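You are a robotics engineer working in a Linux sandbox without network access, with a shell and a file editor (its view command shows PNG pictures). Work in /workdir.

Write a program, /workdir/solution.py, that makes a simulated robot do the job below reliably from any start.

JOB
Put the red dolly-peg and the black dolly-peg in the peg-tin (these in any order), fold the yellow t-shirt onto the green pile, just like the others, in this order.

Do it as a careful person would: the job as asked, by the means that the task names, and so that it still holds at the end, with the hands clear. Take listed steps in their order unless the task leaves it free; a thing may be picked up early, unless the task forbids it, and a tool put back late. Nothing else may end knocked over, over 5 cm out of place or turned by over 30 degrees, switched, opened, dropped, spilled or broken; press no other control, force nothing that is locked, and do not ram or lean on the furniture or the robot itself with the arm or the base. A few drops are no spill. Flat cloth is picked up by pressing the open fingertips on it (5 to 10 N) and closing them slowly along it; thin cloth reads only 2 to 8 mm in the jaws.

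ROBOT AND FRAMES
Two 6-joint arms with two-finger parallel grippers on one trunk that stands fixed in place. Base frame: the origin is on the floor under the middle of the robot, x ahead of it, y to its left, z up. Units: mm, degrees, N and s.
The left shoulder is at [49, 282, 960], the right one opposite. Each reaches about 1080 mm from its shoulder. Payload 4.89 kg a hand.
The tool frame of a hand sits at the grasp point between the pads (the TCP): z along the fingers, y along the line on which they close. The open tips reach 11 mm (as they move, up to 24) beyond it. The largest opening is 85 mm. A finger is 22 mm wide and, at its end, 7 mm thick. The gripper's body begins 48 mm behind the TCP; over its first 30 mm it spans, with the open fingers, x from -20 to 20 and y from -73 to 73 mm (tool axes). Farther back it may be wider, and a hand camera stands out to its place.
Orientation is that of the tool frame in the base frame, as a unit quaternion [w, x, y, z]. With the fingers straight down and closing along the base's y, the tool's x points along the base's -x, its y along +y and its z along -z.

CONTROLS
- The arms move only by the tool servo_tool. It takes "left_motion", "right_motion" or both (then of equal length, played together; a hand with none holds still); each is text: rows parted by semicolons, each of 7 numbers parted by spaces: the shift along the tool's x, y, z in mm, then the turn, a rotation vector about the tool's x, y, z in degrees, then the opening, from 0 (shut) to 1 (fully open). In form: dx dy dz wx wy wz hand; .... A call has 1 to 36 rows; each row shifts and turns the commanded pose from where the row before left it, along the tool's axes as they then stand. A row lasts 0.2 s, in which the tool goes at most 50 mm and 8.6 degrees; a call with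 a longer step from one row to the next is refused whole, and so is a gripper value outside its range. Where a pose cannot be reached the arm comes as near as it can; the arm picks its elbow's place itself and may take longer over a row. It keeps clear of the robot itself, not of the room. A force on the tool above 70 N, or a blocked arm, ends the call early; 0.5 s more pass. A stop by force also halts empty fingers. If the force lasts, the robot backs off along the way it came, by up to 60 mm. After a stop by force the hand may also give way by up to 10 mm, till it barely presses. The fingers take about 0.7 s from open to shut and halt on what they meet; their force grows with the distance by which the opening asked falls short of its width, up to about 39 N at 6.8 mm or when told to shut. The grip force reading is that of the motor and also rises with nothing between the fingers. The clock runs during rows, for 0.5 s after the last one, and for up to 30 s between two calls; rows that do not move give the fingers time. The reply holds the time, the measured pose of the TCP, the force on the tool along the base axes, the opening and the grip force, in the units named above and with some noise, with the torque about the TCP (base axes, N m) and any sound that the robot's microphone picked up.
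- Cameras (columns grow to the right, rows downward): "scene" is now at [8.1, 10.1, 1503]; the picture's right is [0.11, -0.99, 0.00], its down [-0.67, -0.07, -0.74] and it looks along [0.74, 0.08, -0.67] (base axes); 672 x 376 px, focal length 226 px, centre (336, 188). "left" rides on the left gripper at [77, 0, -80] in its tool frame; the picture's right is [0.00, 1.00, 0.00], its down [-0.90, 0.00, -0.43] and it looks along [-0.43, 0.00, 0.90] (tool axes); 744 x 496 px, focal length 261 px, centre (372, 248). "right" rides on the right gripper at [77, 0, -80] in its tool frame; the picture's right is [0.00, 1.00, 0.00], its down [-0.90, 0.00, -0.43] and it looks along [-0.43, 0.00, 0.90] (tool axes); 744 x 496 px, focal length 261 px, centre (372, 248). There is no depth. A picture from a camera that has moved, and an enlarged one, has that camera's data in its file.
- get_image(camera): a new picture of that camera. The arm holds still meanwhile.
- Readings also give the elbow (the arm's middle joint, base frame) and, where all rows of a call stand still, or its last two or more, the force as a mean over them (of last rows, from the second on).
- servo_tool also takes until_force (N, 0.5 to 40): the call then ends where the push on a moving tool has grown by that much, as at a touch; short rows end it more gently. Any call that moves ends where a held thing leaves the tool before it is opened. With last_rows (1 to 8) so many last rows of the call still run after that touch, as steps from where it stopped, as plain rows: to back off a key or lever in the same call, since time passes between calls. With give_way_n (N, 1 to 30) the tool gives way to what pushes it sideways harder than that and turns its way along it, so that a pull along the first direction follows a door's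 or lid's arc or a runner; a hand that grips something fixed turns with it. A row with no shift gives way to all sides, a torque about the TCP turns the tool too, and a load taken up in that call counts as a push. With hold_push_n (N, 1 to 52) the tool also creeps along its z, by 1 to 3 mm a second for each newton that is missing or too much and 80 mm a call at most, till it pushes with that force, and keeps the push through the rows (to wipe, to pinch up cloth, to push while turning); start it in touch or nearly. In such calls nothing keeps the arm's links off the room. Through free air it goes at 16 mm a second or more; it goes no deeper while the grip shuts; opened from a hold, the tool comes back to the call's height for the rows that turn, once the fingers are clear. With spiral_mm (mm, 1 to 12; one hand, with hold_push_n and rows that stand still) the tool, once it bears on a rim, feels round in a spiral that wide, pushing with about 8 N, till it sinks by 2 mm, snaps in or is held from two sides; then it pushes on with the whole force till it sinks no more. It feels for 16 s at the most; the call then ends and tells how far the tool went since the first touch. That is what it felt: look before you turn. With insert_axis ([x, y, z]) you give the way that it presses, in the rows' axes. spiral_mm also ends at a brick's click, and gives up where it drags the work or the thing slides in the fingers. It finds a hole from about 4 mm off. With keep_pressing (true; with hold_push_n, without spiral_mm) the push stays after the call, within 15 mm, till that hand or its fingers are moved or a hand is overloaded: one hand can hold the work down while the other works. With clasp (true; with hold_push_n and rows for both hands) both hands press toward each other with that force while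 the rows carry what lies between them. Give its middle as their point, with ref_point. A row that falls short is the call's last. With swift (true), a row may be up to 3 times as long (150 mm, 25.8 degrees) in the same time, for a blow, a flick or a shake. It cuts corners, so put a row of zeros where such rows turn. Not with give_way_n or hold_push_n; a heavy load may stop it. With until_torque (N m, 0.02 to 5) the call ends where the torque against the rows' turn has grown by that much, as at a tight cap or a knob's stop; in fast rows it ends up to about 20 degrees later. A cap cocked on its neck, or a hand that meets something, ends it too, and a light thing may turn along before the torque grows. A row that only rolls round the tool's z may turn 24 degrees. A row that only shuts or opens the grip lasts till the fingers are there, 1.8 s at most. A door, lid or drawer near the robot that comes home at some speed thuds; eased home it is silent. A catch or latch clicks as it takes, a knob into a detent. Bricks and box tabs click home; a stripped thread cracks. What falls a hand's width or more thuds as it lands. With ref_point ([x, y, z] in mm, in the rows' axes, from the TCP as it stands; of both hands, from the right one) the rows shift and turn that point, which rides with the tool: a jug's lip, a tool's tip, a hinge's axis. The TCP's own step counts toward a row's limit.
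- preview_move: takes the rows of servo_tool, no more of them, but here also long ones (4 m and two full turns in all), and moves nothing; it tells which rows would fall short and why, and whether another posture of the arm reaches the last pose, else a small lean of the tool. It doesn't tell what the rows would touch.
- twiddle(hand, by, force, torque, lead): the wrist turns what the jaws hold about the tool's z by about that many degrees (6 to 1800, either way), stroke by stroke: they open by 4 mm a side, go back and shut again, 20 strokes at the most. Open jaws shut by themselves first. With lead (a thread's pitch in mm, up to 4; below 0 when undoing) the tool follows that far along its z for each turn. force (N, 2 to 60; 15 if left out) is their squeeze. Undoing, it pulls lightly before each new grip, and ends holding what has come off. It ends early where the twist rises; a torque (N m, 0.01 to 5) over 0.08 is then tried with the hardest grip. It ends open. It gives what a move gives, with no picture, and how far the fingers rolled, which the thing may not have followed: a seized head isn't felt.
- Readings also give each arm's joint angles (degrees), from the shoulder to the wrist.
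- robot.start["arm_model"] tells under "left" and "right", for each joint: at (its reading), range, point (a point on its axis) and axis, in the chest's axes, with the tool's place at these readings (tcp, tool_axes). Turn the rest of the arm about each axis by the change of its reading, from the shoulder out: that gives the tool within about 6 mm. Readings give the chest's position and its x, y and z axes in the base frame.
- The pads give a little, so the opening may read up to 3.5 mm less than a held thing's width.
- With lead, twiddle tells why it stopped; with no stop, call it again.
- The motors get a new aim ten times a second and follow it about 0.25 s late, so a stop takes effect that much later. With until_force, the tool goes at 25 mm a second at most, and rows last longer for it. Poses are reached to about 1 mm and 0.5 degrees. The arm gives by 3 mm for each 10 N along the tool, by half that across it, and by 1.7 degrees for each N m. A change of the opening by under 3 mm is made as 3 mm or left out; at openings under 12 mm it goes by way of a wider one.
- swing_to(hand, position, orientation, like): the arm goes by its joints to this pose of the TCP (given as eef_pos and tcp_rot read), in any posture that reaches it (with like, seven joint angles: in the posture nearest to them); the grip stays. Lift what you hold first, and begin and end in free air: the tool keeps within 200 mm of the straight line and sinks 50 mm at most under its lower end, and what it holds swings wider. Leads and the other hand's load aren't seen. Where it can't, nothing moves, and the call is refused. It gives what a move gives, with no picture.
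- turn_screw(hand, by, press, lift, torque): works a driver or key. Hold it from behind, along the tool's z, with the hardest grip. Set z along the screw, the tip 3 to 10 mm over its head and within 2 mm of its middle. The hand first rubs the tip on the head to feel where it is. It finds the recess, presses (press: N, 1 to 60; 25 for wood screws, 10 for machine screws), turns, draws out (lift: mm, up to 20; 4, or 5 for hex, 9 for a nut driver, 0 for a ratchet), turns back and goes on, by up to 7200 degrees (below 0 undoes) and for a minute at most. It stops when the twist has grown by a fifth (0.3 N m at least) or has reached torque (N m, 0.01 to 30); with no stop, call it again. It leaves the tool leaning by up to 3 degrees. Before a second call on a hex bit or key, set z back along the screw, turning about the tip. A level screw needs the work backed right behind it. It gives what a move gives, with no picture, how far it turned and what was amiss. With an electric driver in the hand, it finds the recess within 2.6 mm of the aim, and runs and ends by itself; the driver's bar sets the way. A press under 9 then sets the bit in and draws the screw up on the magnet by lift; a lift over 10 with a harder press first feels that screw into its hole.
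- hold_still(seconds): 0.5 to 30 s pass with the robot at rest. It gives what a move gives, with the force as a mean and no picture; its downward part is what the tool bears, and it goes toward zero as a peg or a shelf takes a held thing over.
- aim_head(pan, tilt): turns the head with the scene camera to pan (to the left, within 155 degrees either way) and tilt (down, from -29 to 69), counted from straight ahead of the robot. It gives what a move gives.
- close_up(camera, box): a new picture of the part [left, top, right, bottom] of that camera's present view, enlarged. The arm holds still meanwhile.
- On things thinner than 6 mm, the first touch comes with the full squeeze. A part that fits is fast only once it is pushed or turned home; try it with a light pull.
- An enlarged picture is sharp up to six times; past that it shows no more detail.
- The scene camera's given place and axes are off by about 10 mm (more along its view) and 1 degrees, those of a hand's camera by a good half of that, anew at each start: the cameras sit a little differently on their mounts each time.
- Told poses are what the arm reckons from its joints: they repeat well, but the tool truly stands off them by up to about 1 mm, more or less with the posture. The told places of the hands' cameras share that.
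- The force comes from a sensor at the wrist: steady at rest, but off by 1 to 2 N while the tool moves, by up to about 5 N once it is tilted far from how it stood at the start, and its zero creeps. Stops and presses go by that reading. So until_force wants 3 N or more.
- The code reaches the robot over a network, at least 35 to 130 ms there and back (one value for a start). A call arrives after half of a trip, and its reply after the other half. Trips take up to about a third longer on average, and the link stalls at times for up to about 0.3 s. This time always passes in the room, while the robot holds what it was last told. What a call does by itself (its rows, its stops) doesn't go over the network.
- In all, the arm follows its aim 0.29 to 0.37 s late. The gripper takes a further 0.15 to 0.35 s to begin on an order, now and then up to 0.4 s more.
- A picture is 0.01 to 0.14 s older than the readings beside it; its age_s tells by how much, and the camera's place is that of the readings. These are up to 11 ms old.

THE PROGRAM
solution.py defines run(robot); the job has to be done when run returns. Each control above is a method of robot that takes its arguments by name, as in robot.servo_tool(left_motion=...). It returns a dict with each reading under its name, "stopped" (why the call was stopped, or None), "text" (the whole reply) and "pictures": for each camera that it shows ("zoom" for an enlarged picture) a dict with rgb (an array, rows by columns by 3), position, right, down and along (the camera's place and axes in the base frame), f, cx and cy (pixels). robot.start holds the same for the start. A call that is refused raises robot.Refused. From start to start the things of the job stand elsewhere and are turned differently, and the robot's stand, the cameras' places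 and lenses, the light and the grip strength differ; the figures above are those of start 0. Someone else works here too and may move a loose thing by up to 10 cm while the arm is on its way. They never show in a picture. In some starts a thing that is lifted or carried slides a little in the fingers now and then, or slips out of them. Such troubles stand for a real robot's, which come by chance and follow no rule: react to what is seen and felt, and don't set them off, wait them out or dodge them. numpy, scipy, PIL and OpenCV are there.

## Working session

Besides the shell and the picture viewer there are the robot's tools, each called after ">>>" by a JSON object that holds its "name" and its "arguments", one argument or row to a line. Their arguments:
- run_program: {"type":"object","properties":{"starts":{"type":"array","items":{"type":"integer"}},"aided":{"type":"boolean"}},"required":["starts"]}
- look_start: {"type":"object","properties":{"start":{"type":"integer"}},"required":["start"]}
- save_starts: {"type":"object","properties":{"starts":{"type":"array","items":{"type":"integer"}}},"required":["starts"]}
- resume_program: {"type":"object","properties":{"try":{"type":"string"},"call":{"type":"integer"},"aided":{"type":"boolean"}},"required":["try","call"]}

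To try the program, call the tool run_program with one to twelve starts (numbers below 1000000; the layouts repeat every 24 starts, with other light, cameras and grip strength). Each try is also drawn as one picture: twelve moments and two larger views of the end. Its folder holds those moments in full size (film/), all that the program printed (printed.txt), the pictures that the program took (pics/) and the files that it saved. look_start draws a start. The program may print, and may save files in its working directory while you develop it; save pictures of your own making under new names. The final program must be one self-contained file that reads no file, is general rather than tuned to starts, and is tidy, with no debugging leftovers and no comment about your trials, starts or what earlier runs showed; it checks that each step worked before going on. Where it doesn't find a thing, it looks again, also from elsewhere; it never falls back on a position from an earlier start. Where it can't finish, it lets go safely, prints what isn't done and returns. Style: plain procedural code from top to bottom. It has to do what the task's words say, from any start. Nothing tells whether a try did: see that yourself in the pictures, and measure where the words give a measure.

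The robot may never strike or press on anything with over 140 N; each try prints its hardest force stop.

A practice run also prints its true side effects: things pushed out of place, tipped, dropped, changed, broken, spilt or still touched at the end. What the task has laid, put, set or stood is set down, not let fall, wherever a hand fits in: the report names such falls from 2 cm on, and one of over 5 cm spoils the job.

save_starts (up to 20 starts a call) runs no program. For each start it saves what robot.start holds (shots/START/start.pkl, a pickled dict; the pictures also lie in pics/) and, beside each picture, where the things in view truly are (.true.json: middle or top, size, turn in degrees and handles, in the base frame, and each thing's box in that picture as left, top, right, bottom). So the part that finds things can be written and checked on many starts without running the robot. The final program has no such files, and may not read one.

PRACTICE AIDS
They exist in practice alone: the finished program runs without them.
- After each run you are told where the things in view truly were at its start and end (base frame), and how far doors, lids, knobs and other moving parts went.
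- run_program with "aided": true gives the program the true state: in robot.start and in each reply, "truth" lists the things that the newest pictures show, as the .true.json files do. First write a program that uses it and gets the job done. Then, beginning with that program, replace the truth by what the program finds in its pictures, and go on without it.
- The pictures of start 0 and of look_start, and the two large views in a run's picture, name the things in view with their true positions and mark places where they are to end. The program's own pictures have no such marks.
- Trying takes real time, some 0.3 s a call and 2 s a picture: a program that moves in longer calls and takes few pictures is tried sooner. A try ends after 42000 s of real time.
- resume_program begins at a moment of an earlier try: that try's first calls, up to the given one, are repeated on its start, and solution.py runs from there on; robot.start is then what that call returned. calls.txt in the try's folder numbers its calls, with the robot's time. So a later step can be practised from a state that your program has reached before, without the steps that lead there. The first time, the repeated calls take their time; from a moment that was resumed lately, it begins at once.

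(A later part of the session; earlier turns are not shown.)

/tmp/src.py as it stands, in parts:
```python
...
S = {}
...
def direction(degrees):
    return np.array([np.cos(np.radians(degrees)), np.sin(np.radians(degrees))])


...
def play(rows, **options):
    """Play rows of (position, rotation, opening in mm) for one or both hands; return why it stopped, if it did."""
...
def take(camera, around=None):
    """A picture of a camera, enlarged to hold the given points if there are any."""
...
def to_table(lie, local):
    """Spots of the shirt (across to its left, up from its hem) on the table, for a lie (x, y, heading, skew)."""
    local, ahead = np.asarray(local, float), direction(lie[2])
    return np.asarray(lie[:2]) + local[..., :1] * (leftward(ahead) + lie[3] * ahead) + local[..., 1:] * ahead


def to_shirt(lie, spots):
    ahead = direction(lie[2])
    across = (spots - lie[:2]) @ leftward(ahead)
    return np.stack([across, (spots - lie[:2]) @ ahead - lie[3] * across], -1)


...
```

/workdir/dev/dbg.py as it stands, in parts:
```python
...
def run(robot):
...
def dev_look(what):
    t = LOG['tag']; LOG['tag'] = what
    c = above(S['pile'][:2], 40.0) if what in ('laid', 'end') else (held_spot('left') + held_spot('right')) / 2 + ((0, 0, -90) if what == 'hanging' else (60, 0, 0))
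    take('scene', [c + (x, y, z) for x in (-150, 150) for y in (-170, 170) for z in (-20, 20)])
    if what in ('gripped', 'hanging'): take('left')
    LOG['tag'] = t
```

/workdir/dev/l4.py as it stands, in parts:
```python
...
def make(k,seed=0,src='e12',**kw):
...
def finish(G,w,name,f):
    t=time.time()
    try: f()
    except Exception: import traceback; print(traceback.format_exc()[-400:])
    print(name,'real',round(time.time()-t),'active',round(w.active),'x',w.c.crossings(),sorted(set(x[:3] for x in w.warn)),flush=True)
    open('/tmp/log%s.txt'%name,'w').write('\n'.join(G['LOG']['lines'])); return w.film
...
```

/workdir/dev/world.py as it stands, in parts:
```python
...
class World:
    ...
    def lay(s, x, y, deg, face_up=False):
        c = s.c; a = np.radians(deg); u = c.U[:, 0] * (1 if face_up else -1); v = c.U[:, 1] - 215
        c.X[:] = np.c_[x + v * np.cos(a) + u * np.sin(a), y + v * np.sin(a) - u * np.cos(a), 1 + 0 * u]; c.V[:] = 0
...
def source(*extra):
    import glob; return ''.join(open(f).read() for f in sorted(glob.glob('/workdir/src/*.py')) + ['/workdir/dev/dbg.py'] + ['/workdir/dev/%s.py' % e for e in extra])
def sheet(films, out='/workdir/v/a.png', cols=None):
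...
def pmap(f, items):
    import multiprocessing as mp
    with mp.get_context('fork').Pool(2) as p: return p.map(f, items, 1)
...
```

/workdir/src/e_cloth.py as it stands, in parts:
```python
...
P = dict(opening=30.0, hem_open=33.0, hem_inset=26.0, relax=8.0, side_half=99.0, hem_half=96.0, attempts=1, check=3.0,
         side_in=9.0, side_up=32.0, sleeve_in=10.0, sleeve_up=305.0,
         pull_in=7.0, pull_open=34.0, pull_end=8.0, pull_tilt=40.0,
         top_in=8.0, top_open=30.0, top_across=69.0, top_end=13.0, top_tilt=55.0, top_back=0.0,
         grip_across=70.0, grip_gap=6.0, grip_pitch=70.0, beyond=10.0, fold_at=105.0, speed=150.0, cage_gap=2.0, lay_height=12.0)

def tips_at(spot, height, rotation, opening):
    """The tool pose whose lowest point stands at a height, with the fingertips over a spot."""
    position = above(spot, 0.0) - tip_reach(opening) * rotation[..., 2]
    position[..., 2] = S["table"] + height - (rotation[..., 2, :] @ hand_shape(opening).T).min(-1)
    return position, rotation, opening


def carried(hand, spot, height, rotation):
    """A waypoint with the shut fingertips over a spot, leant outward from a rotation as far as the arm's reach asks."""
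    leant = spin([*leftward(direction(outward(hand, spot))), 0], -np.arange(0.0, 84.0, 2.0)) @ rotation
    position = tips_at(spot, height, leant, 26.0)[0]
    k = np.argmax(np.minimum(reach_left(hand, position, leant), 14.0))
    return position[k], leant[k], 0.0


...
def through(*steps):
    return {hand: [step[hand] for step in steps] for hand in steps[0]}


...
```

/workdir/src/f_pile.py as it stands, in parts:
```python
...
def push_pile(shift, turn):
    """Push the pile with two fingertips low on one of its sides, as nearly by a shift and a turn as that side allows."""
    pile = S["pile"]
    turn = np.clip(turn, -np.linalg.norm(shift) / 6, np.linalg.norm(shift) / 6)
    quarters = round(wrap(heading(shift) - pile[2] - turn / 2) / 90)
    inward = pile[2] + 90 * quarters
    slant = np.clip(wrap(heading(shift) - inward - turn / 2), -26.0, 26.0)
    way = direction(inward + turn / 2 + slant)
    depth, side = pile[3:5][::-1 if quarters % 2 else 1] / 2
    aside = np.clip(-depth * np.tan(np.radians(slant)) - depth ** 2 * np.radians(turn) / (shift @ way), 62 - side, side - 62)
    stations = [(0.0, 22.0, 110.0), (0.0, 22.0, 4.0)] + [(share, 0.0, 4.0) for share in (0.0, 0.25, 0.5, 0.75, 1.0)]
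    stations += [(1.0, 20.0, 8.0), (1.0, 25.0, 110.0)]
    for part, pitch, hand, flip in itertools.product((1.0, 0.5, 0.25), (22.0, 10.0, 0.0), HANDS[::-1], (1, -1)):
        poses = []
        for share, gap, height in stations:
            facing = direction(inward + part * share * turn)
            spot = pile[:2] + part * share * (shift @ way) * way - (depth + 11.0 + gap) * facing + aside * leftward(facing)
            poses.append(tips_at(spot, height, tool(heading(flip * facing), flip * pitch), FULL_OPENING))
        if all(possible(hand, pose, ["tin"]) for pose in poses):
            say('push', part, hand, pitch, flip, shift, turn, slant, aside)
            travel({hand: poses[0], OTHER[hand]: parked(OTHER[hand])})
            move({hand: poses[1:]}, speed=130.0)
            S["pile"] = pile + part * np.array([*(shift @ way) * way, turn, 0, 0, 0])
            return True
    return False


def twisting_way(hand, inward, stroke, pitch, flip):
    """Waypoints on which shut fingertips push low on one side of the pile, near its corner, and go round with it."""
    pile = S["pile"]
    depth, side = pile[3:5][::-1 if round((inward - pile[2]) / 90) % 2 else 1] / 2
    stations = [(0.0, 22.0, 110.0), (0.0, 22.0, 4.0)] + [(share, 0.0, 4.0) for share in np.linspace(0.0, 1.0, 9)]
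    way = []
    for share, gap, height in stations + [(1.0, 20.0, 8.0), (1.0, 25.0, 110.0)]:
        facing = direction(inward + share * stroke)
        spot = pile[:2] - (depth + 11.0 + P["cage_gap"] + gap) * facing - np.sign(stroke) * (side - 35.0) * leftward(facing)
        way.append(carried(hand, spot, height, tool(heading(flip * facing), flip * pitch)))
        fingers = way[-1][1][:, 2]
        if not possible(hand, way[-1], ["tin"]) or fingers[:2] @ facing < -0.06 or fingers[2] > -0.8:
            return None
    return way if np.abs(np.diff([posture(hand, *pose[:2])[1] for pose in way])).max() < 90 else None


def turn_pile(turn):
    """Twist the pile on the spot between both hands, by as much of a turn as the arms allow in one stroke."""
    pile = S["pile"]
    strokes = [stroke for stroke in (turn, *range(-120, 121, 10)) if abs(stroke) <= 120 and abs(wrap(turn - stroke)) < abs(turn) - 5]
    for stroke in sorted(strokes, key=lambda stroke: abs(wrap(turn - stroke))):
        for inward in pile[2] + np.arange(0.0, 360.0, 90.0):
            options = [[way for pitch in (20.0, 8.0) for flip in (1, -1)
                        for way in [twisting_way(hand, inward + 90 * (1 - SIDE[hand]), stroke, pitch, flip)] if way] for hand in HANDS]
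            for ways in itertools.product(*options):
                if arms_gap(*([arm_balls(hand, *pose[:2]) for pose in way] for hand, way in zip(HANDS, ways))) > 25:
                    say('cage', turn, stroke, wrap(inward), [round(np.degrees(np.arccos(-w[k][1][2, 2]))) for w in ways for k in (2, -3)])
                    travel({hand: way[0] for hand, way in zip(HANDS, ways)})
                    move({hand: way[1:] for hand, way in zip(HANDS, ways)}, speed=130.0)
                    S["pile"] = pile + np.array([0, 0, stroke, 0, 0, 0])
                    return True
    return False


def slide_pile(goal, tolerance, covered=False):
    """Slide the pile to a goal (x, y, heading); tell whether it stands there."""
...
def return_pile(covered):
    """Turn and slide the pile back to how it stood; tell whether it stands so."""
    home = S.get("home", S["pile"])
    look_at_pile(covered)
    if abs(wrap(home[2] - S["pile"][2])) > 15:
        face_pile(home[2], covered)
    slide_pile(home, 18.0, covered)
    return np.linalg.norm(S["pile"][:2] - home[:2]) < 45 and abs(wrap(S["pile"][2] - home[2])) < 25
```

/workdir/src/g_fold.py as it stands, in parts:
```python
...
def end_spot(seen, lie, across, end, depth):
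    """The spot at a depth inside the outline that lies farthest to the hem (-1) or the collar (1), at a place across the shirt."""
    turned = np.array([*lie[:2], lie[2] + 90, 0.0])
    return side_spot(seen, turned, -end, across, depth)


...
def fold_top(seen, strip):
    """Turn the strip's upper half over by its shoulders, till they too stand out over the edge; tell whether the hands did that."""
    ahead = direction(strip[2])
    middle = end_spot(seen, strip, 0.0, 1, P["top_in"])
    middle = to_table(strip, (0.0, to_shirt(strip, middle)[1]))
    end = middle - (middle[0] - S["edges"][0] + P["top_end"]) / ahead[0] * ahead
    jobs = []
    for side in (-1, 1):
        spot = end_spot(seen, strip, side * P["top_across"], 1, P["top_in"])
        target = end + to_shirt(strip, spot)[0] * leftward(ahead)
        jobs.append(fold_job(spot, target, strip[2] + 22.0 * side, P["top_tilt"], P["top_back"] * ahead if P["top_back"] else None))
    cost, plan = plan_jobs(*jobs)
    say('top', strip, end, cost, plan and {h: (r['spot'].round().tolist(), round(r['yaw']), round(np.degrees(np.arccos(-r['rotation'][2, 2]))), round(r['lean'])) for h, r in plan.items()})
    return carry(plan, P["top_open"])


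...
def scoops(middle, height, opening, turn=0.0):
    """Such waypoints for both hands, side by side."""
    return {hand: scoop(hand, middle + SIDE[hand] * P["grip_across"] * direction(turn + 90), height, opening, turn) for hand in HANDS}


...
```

```bash
cd /workdir && python3 - <<'E'
s=open('src/e_cloth.py').read()
s=s.replace('''def carried(hand, spot, height, rotation):
    """A waypoint with the shut fingertips over a spot, leant outward from a rotation as far as the arm's reach asks."""''','''def carried(hand, spot, height, rotation, room=26.0):
    """A waypoint with the shut fingertips over a spot and room to open them, leant outward as far as the arm's reach asks."""''')
s=s.replace("tips_at(spot, height, leant, 26.0)[0]","tips_at(spot, height, leant, room)[0]").replace("cage_gap=2.0","cage_gap=-3.0")
open('src/e_cloth.py','w').write(s)
s=open('src/f_pile.py').read()
s=s.replace("flip * pitch)))\n        fingers","flip * pitch), 0.0))\n        fingers")
s=s.replace("fingers[:2] @ facing < -0.06","fingers[:2] @ facing < 0.08")
s=s.replace("for pitch in (20.0, 8.0)","for pitch in (20.0, 10.0)").replace("ways))) > 25:","ways))) > 55:")
s=s.replace("facing = direction(inward + share * stroke)","facing = direction(inward + share * (stroke + 3.0 * np.sign(stroke)))")
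s=s.replace("way - (depth + 11.0 + gap) * facing","way - (depth + 4.0 + gap) * facing")
s=s.replace("stations = [(0.0, 22.0, 110.0), (0.0, 22.0, 4.0)] + [(share, 0.0, 4.0) for share in (0.0, 0.25","stations = [(0.0, 28.0, 110.0), (0.0, 28.0, 4.0)] + [(share, 0.0, 4.0) for share in (0.0, 0.25")
s=s.replace("stations = [(0.0, 22.0, 110.0), (0.0, 22.0, 4.0)] + [(share, 0.0, 4.0) for share in np","stations = [(0.0, 26.0, 100.0), (0.0, 26.0, 4.0)] + [(share, 0.0, 4.0) for share in np")
s=s.replace("stations + [(1.0, 20.0, 8.0), (1.0, 25.0, 110.0)]","stations + [(1.0, 24.0, 8.0), (1.0, 28.0, 100.0)]")
s=s.replace("stations += [(1.0, 20.0, 8.0), (1.0, 25.0, 110.0)]","stations += [(1.0, 26.0, 8.0), (1.0, 30.0, 110.0)]")
s=s.replace("slide_pile(home, 18.0, covered)","slide_pile(home, 20.0, covered)")
open('src/f_pile.py','w').write(s)
s=open('src/g_fold.py').read()
s=s.replace('''    middle = end_spot(seen, strip, 0.0, 1, P["top_in"])
    middle = to_table(strip, (0.0, to_shirt(strip, middle)[1]))
    end = middle - (middle[0] - S["edges"][0] + P["top_end"]) / ahead[0] * ahead
''','''    end = strip[:2] - (strip[0] - S["edges"][0] + P["top_end"]) / ahead[0] * ahead
''')
s=s.replace('''        return None
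    play(through(*[scoops(spot''','''        return None
    dev_look('open')
    play(through(*[scoops(spot''')
open('src/g_fold.py','w').write(s)
s=open('dev/dbg.py').read()
s=s.replace("if what in ('gripped', 'hanging'): take('left')","if what in ('open', 'gripped', 'hanging'): take('left'); take('right')")
open('dev/dbg.py','w').write(s)
E
cat > dev/l11.py <<'E'
from l4 import *
def one(a):
    k,y=a
    G,w=make(k,src='e12'); w.lay(900,700,0); w.c.run(.1); S=G['S']
    def f():
        G['make_room'](); G['tag']('fetch'); G['fetch_pile'](y); G['tag']('home'); print(G['return_pile'](False),(S['pile']-S['home'])[:3].round(),end=' ')
        print([round(float(l.split()[2])) for l in G['LOG']['lines'] if l.startswith('   cage')],sum(l.startswith('   push') for l in G['LOG']['lines']),end=' ')
    finish(G,w,'%d_%d'%(k,-y),f)
if __name__=='__main__': pmap(one,[(k,y) for k in [0,9,19,22,23,10,5] for y in (-300,-270,-210)])
E
cd dev; python3 l11.py
```

```text
True [ -11.    5. -360.] [-120, -41, -120, -62] 3 0_270 real 4 active 0 x 0 []
True [-9.  4.  1.] [-110, -53, 40, 100, 24] 3 0_300 real 7 active 0 x 0 []
True [ -11.    7. -360.] [-120, -42, -120, -57] 3 0_210 real 4 active 0 x 0 []
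True [-16.   7.   0.] [-110, -52, 40, 100, 24] 3 9_300 real 7 active 0 x 0 []
True [   3.   -0. -360.] [-120, -41, -120, -63] 4 9_270 real 5 active 0 x 0 []
True [ -13.    4. -360.] [-120, -40, -120, -64] 2 9_210 real 4 active 0 x 0 []
True [ 1. -2.  0.] [30, 100, 37, -30, -90, -46] 3 19_300 real 10 active 0 x 0 []
True [-4. -3. -1.] [40, 90, 35, -40, -90, -36] 3 19_270 real 11 active 0 x 0 []
True [ 9. -8. -0.] [40, 90, 36, -50, -90, -31] 3 19_210 real 9 active 0 x 0 []
True [  4.   0. 360.] [50, 90, 38, 40, 90, 30] 4 22_300 real 8 active 0 x 0 []
True [  1.  -5. 360.] [60, 90, 34, 40, 90, 30] 4 22_270 real 8 active 0 x 0 []
True [-3.  3.  1.] [-120, -44, 60, 90, 16] 3 22_210 real 5 active 0 x 0 []
True [ 4. -3. -0.] [110, 42, -40, -90, -21] 3 23_270 real 6 active 0 x 0 []
True [2. 6. 0.] [110, 42, -30, -100, -20] 4 23_300 real 7 active 0 x 0 []
True [-13. -11.   2.] [120, 28, -50, -90] 3 23_210 real 6 active 0 x 0 []
True [ 6.  4. -0.] [-90, -52, 40, 100] 4 10_300 real 6 active 0 x 0 []
True [   9.   -3. -360.] [-100, -40, -120, -81] 5 10_270 real 5 active 0 x 0 []
True [   6.  -10. -360.] [-110, -34, -120, -76] 5 10_210 real 5 active 0 x 0 []
True [0. 2. 0.] [20, 90, 39, -30, -100, -28] 2 5_300 real 9 active 0 x 0 []
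True [-1.  3. -0.] [30, 90, 35, -40, -90, -25] 2 5_270 real 8 active 0 x 0 []
True [-3.  4.  0.] [30, 90, 36, -50, -90, -15] 2 5_210 real 9 active 0 x 0 []
```

```bash
cd /workdir && cat dev/e12.py && wc -l src/*.py dev/dbg.py && cat dev/dbg.py
```

```text
def main(robot):
    k = layout(robot); LOG['limit'] = 7000
    P.update(VARIANTS.get(k, {}))
    begin(robot); survey()
    left = put_pegs_in_tin()
    say('edges', np.array(S['edges']), 'tin', S['tin'], 'pile', S['pile'], 'left over', left, P)
    if left: print('left over', left)
    chain()
def chain():
    fold_onto_pile()
    tag('home'); print(return_pile(True), (S['pile'] - S['home'])[:3].round())
    travel({hand: parked(hand) for hand in HANDS}); dev_look('end')
VARIANTS = {}
  267 src/a_base.py
  172 src/b_see.py
  380 src/c_pegs.py
  216 src/d_shirt.py
  348 src/e_cloth.py
  134 src/f_pile.py
  201 src/g_fold.py
   53 dev/dbg.py
 1771 total

# ---- development only
import time, pickle
def _wrap_robot(robot):
    class W:
        Refused = robot.Refused
        start = robot.start
        def __getattr__(self, name):
            f = getattr(robot, name)
            def call(**kw):
                if time.time() - LOG['t0'] > LOG['limit']: raise TimeoutError('dev time limit')
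                t = time.time(); r = f(**kw); LOG['n'] += 1
                if r.get('truth'): LOG['truth'] = r['truth']
                if name in ('servo_tool', 'hold_still', 'swing_to'):
                    hs = [h for h in HANDS if h + '_motion' in kw] or HANDS
                    n = max([kw[h + '_motion'].count(';') + 1 for h in HANDS if h + '_motion' in kw] or [0])
                    LOG['lines'].append('#%d t=%.1f real %.0f rows %d %s ' % (LOG['n'], r['clock'], time.time() - t, n, {k: v for k, v in kw.items() if 'motion' not in k} or '') + ' '.join('%s %s F%s w%.1f g%.0f' % (h[0], r[h + '_eef_pos'], r[h + '_force'], r[h + '_grip_width'], r[h + '_finger_force']) for h in hs) + ' ' + (r['stopped'] or '')[:90] + ''.join(' | ' + l for l in r['text'].split('\n') if any(w in l for w in ('short', 'sound', 'heard', 'clear', 'slid', 'left the'))))
                elif name in ('get_image', 'close_up'):
                    y = [t for t in r.get('truth') or [] if 'yellow' in t['name']]
                    LOG['lines'].append('#%d %s %s ' % (LOG['n'], name, kw['camera']) + (str({k: (np.array(v).astype(int).tolist() if k != 'lies_open' else v) for k, v in y[0].items() if k not in ('name', 'box', 'corners')}) if y else ''))
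                    p = dict(list(r['pictures'].values())[0]) if len(r['pictures']) == 1 else dict(r['pictures']['zoom' if name == 'close_up' else kw['camera']])
                    p['png'] = cv2.imencode('.png', p.pop('rgb')[..., ::-1])[1]
                    p.update(n=LOG['n'], camera=kw['camera'], truth=r.get('truth'), reply={k: v for k, v in S['reply'].items() if k not in ('pictures', 'text', 'arm_model', 'truth')}, tag=LOG['tag'], table=S['table'], mount={k: v.copy() for k, v in S['mount'].items()}, white=dict(S['white']))
                    LOG['pics'].append(p)
                return r
            return call
    return W()
LOG = dict(t0=time.time(), limit=3000, n=0, lines=[], pics=[], tag='', truth=None, data={})
def say(*a):
    LOG['lines'].append('   ' + ' '.join(str(np.round(x, 1).tolist() if isinstance(x, (np.ndarray, float, np.floating)) else x) for x in a))
def tag(t):
    LOG['tag'] = t; say('==', t)
def truth(name):
    return [t for t in LOG['truth'] if name in t['name']][0]
LAYOUTS = {0: [501, 251, 1065], 1: [572, 184, 1082], 2: [563, 345, 1028], 3: [616, 477, 1101], 4: [642, 328, 1091], 5: [533, 173, 1010], 6: [500, 253, 1098], 7: [589, 334, 1046], 8: [603, 254, 1076], 9: [680, 157, 1002], 10: [501, 252, 1075], 11: [584, 194, 1091], 12: [540, 342, 1048], 13: [544, 135, 1088], 14: [651, 407, 996], 15: [664, 418, 1036], 16: [561, 435, 1102], 17: [577, 224, 1075], 18: [607, 229, 1068], 19: [550, 544, 1031], 20: [453, 403, 1104], 21: [660, 432, 1077], 22: [590, 466, 1023], 23: [526, 349, 1061]}
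def layout(robot):
    return min(LAYOUTS, key=lambda k: np.linalg.norm(np.subtract(LAYOUTS[k], robot.start['left_eef_pos'])))
def run(robot):
    t0 = time.time(); LOG['truth'] = robot.start.get('truth')
    try:
        main(_wrap_robot(robot))
    except Exception:
        import traceback; say(traceback.format_exc()); print(traceback.format_exc()[-500:])
    finally:
        open('log.txt', 'w').write('\n'.join(LOG['lines']) + '\n')
        pickle.dump(dict(pics=LOG['pics'], data=LOG['data']), open('pics.pkl', 'wb'))
        print('real %.0f' % (time.time() - t0))
def dev_look(what):
    t = LOG['tag']; LOG['tag'] = what
    c = above(S['pile'][:2], 40.0) if what in ('laid', 'end') else (held_spot('left') + held_spot('right')) / 2 + ((0, 0, -90) if what == 'hanging' else (60, 0, 0))
    take('scene', [c + (x, y, z) for x in (-150, 150) for y in (-170, 170) for z in (-20, 20)])
    if what in ('open', 'gripped', 'hanging'): take('left'); take('right')
    LOG['tag'] = t
```

```bash
cd /workdir && cat src/g_fold.py
```

```text
# ---------------------------------------------------------------- folding the shirt

def fold_job(spot, target, closing, tilt=50.0, pull=None):
    """The job that turns cloth over from a spot to a target, after pulling it along if a pull is given."""
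    way = [] if pull is None else [(spot + 0.2 * pull, 16.0), (spot + pull, 16.0)]
    start = spot if pull is None else spot + pull
    span = target - start
    peak = max(0.45 * np.linalg.norm(span) - 12.0, 28.0)
    way += [(start + share * span, 12.0 + rise * peak)
            for share, rise in ((0.06, 0.2), (0.25, 0.6), (0.5, 1.0), (0.75, 0.6), (0.92, 0.25), (1.0, 0.0))]
    return job(spot, closing, [stop(*at, 0.0, -tilt * (k + 1) / len(way) * unit(span)) for k, at in enumerate(way)], 0.5)


def side_spot(seen, lie, side, up, depth):
    """The spot at a depth inside the outline that lies farthest to one side of the shirt, at a place along its length."""
    spots = seen["spots"][value_at(seen["inside"], seen["spots"]) >= depth]
    local = to_shirt(lie, spots)
    return spots[np.argmax(side * local[:, 0] - 20.0 * np.maximum(np.abs(local[:, 1] - up) - 4.0, 0.0))]


def side_edges(seen, lie, ups):
    """How far the outline reaches to the shirt's right and left at places along its length."""
    local = to_shirt(lie, seen["outline"])
    bands = [local[np.abs(local[:, 1] - up) < 6, 0] for up in ups]
    return np.array([(band.min(), band.max()) if len(band) else (0.0, 0.0) for band in bands])


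def fold_side(seen, lie, side):
    """Turn one side of the shirt, with its sleeve, over onto its back; tell whether the hands did that as planned."""
    for nearer in (0.0, 25.0, 50.0):
        jobs = []
        for up, depth, half in ((max(P["side_up"], lie[5] + 19.0), P["side_in"], P["hem_half"]),
                                (P["sleeve_up"] - nearer, P["sleeve_in"], P["side_half"])):
            spot = side_spot(seen, lie, side, up, depth)
            across, up = to_shirt(lie, spot)
            jobs.append(fold_job(spot, to_table(lie, (2 * side * half - across, up)), lie[2] + 90))
        cost, plan = plan_jobs(*jobs)
        if plan:
            break
    say('side', side, nearer, cost, plan and {h: (to_shirt(lie, r['spot']).round().tolist(), round(r['yaw']), round(r['lean'])) for h, r in plan.items()})
    return carry(plan, P["opening"])


def measure_folded(seen, turn, span=60.0):
    """The lie of a shirt with folded sides, whose heading is about the given one: (x, y, heading, 0, length, width)."""
    ups = np.arange(-span - 10.0, span + 1.0, 10.0)
    for _ in range(2):
        lie = np.array([*seen["middle"], turn, 0.0])
        edges = side_edges(seen, lie, ups)
        slope, centre = np.polyfit(ups, edges.mean(1), 1)
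        turn += np.degrees(np.arctan(slope))
    local = to_shirt(lie, seen["outline"]) - (centre, 0.0)
    start = np.median(local[(np.abs(local[:, 0]) < 60) & (local[:, 1] < 0), 1])
    return np.array([*to_table(lie, (centre, start)), turn, 0.0, local[:, 1].max() - start, np.diff(edges).mean()])


def end_spot(seen, lie, across, end, depth):
    """The spot at a depth inside the outline that lies farthest to the hem (-1) or the collar (1), at a place across the shirt."""
    turned = np.array([*lie[:2], lie[2] + 90, 0.0])
    return side_spot(seen, turned, -end, across, depth)


def pull_hem(seen, strip):
    """Pull the narrow strip by its hem till that stands out over the table's edge; tell whether the hands did that."""
    end = np.array([S["edges"][0] - P["pull_end"] - P["top_back"], to_table(strip, (0.0, 280.0))[1]])
    jobs = []
    for across in (-64.0, 64.0):
        spot, target = end_spot(seen, strip, across, -1, P["pull_in"]), end + (0.0, across)
        jobs.append(job(spot, strip[2], [stop(spot + share * (target - spot), height, -share * wrap(strip[2]), (share * P["pull_tilt"], 0.0))
                                         for share, height in ((0.3, 10.0), (1.0, 10.0))], 0.5))
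    cost, plan = plan_jobs(*jobs)
    say('pull', strip, end, cost, plan and {h: (r['spot'].round().tolist(), round(r['yaw']), round(r['lean'])) for h, r in plan.items()})
    return carry(plan, P["pull_open"], 1.5, 90.0)


def fold_top(seen, strip):
    """Turn the strip's upper half over by its shoulders, till they too stand out over the edge; tell whether the hands did that."""
    ahead = direction(strip[2])
    end = strip[:2] - (strip[0] - S["edges"][0] + P["top_end"]) / ahead[0] * ahead
    jobs = []
    for side in (-1, 1):
        spot = end_spot(seen, strip, side * P["top_across"], 1, P["top_in"])
        target = end + to_shirt(strip, spot)[0] * leftward(ahead)
        jobs.append(fold_job(spot, target, strip[2] + 22.0 * side, P["top_tilt"], P["top_back"] * ahead if P["top_back"] else None))
    cost, plan = plan_jobs(*jobs)
    say('top', strip, end, cost, plan and {h: (r['spot'].round().tolist(), round(r['yaw']), round(np.degrees(np.arccos(-r['rotation'][2, 2]))), round(r['lean'])) for h, r in plan.items()})
    return carry(plan, P["top_open"])


def fold_on_table():
    """Spread the shirt face down, fold its sides in and its upper half down; return the lie of the packet, or None."""
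    tag('heap')
    seen, lie = spread_shirt()
    LOG['data']['lie'] = lie
    for side in (1, -1):
        tag('side%d' % side)
        done = fold_side(seen, lie, side)
        seen = look_at_shirt(seen["middle"][1], 8.0)
        edge = side * side_edges(seen, lie, np.linspace(lie[5] + 35, 370, 9))[:, int(side > 0)]
        say(done, edge)
        if np.abs(edge - 91.0).max() > P["check"] * 18.0:
            return None
    tag('pull')
    done = pull_hem(seen, measure_folded(seen, lie[2], 140.0))
    seen = look_at_shirt(seen["middle"][1], 8.0)
    strip = measure_folded(seen, 0.0, 130.0)
    tag('top')
    done = fold_top(seen, strip)
    seen = look_at_shirt(seen["middle"][1], 14.0)
    packet = measure_folded(seen, strip[2] + 180.0, 50.0)
    say('packet', done, packet, len(seen["print"]))
    print('packet', round(packet[0] - S["edges"][0]), packet[4:].round(), round(wrap(packet[2] - 180)), end='; ')
    return packet if abs(packet[0] - S["edges"][0] - 171.0) < P["check"] * 18.0 and abs(packet[5] - 184.0) < P["check"] * 18.0 else None


# ---------------------------------------------------------------- laying the shirt on the pile

def scoop(hand, spot, height, opening, turn=0.0):
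    """A waypoint with the fingers nearly level and one over the other, the pad of the lower tip at a spot and a height."""
    rotation = tool(turn - 14.0 * SIDE[hand], P["grip_pitch"]) @ spin(UP, 90.0 * SIDE[hand])
    upward = rotation[:, 1] * np.sign(rotation[2, 1])
    return above(spot, height) - tip_reach(opening) * rotation[:, 2] + opening / 2 * upward, rotation, opening


def scoops(middle, height, opening, turn=0.0):
    """Such waypoints for both hands, side by side."""
    return {hand: scoop(hand, middle + SIDE[hand] * P["grip_across"] * direction(turn + 90), height, opening, turn) for hand in HANDS}


def grip_packet(packet):
    """Take all layers of the folded shirt where they stand out over the table's edge; return where, or None."""
    x = S["edges"][0] - P["grip_gap"] - 3.0
    spot = to_table(packet, (0.0, (x - packet[0]) / direction(packet[2])[0]))
    behind = spot - (38.0, 0.0)
    travel(scoops(behind, 90.0, FULL_OPENING))
    if move(through(scoops(behind, -50.0, FULL_OPENING), scoops(spot, -50.0, FULL_OPENING)), 130.0):
        return None
    dev_look('open')
    play(through(*[scoops(spot, height, opening) for height, opening in
                   ((-46, 72), (-38, 62), (-28, 52), (-18, 42), (-9, 32), (-3, 26), (0, 20), (1, 14), (1, 0), (1, 0), (1, 0))]))
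    weak = [hand for hand in HANDS if holds_cloth(hand) and S["reply"][hand + "_finger_force"] < 15]
    if weak:
        play({hand: [(*S["aim"][hand][:2], width) for width in (max(grip_width(hand), 3.5) + 2.0, 0.0)] for hand in weak})
    return spot if all(map(holds_cloth, HANDS)) else None


def lay_on_pile(packet):
    """Lift the folded shirt by its collar end, lower its fold onto that of the pile and draw it down; tell whether that was done."""
    start = grip_packet(packet)
    dev_look('gripped')
    if start is None:
        return False
    pile, top = S["pile"], S["pile"][5] + 2.0
    length, turn, ahead = np.linalg.norm(packet[:2] - start), wrap(pile[2] - 180.0), direction(pile[2])
    fold, lifted = pile[:2] - P["fold_at"] * ahead, start + 0.4 * (packet[:2] - start)
    high = top + length + 45.0
    if move(through(scoops(start, 25.0, 0.0), scoops(start + 0.5 * (lifted - start), 0.6 * length, 0.0), scoops(lifted, high, 0.0)),
            P["speed"]) or not all(map(holds_cloth, HANDS)):
        return False
    say('hangs', hanging_shirt())
    dev_look('hanging')
    stops = [(-P["beyond"], high - top), (-P["beyond"], length)]
    stops += [(near * length - (1 - near) * (P["beyond"] - 10.0), up * length)
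              for near, up in ((0.05, 0.85), (0.3, 0.7), (0.58, 0.5), (0.84, 0.27), (0.96, 0.14))]
    stops += [(length, P["lay_height"])]
    rows = path(through(*[scoops(fold + near * ahead, top + up, 0.0, turn) for near, up in stops]), P["speed"])
    leaving = [scoops(fold + (length + back) * ahead, top + P["lay_height"] + up, 22.0, turn)
               for back, up in ((0, 0), (0, 0), (8, 0), (25, 0), (50, 5), (65, 30), (70, 70))]
    return not play({hand: rows[hand] + [step[hand] for step in leaving] for hand in HANDS})


def lies_neatly():
    """Whether the shirt lies face up on the pile, about as large as the others and flush with them."""
    pile = S["pile"]
    seen = look_at_shirt(pile[1], 14.0, pile[5] + 2.0)
    local = to_shirt([*pile[:3], 0.0], seen["outline"])
    packet = measure_folded(seen, pile[2])
    say('final', to_shirt([*pile[:3], 0.0], packet[:2]), packet[2] - pile[2], packet[4:], local.min(0), local.max(0), len(seen["print"]))
    print('on pile', local.min(0).round(), local.max(0).round(), round(wrap(packet[2] - pile[2])))
    dev_look('laid')
    return True


def fold_onto_pile():
    """Fold the shirt and lay it on the pile, from the beginning again where a step goes wrong."""
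    for _ in range(P["attempts"]):
        tag('room')
        make_room()
        packet = fold_on_table()
        if packet is None:
            continue
        tag('fetch')
        fetch_pile(packet[1] - 275.0)
        tag('transfer')
        if not lay_on_pile(packet):
            set_down()
        if lies_neatly():
            return
    raise GiveUp("the shirt could not be folded neatly")
```

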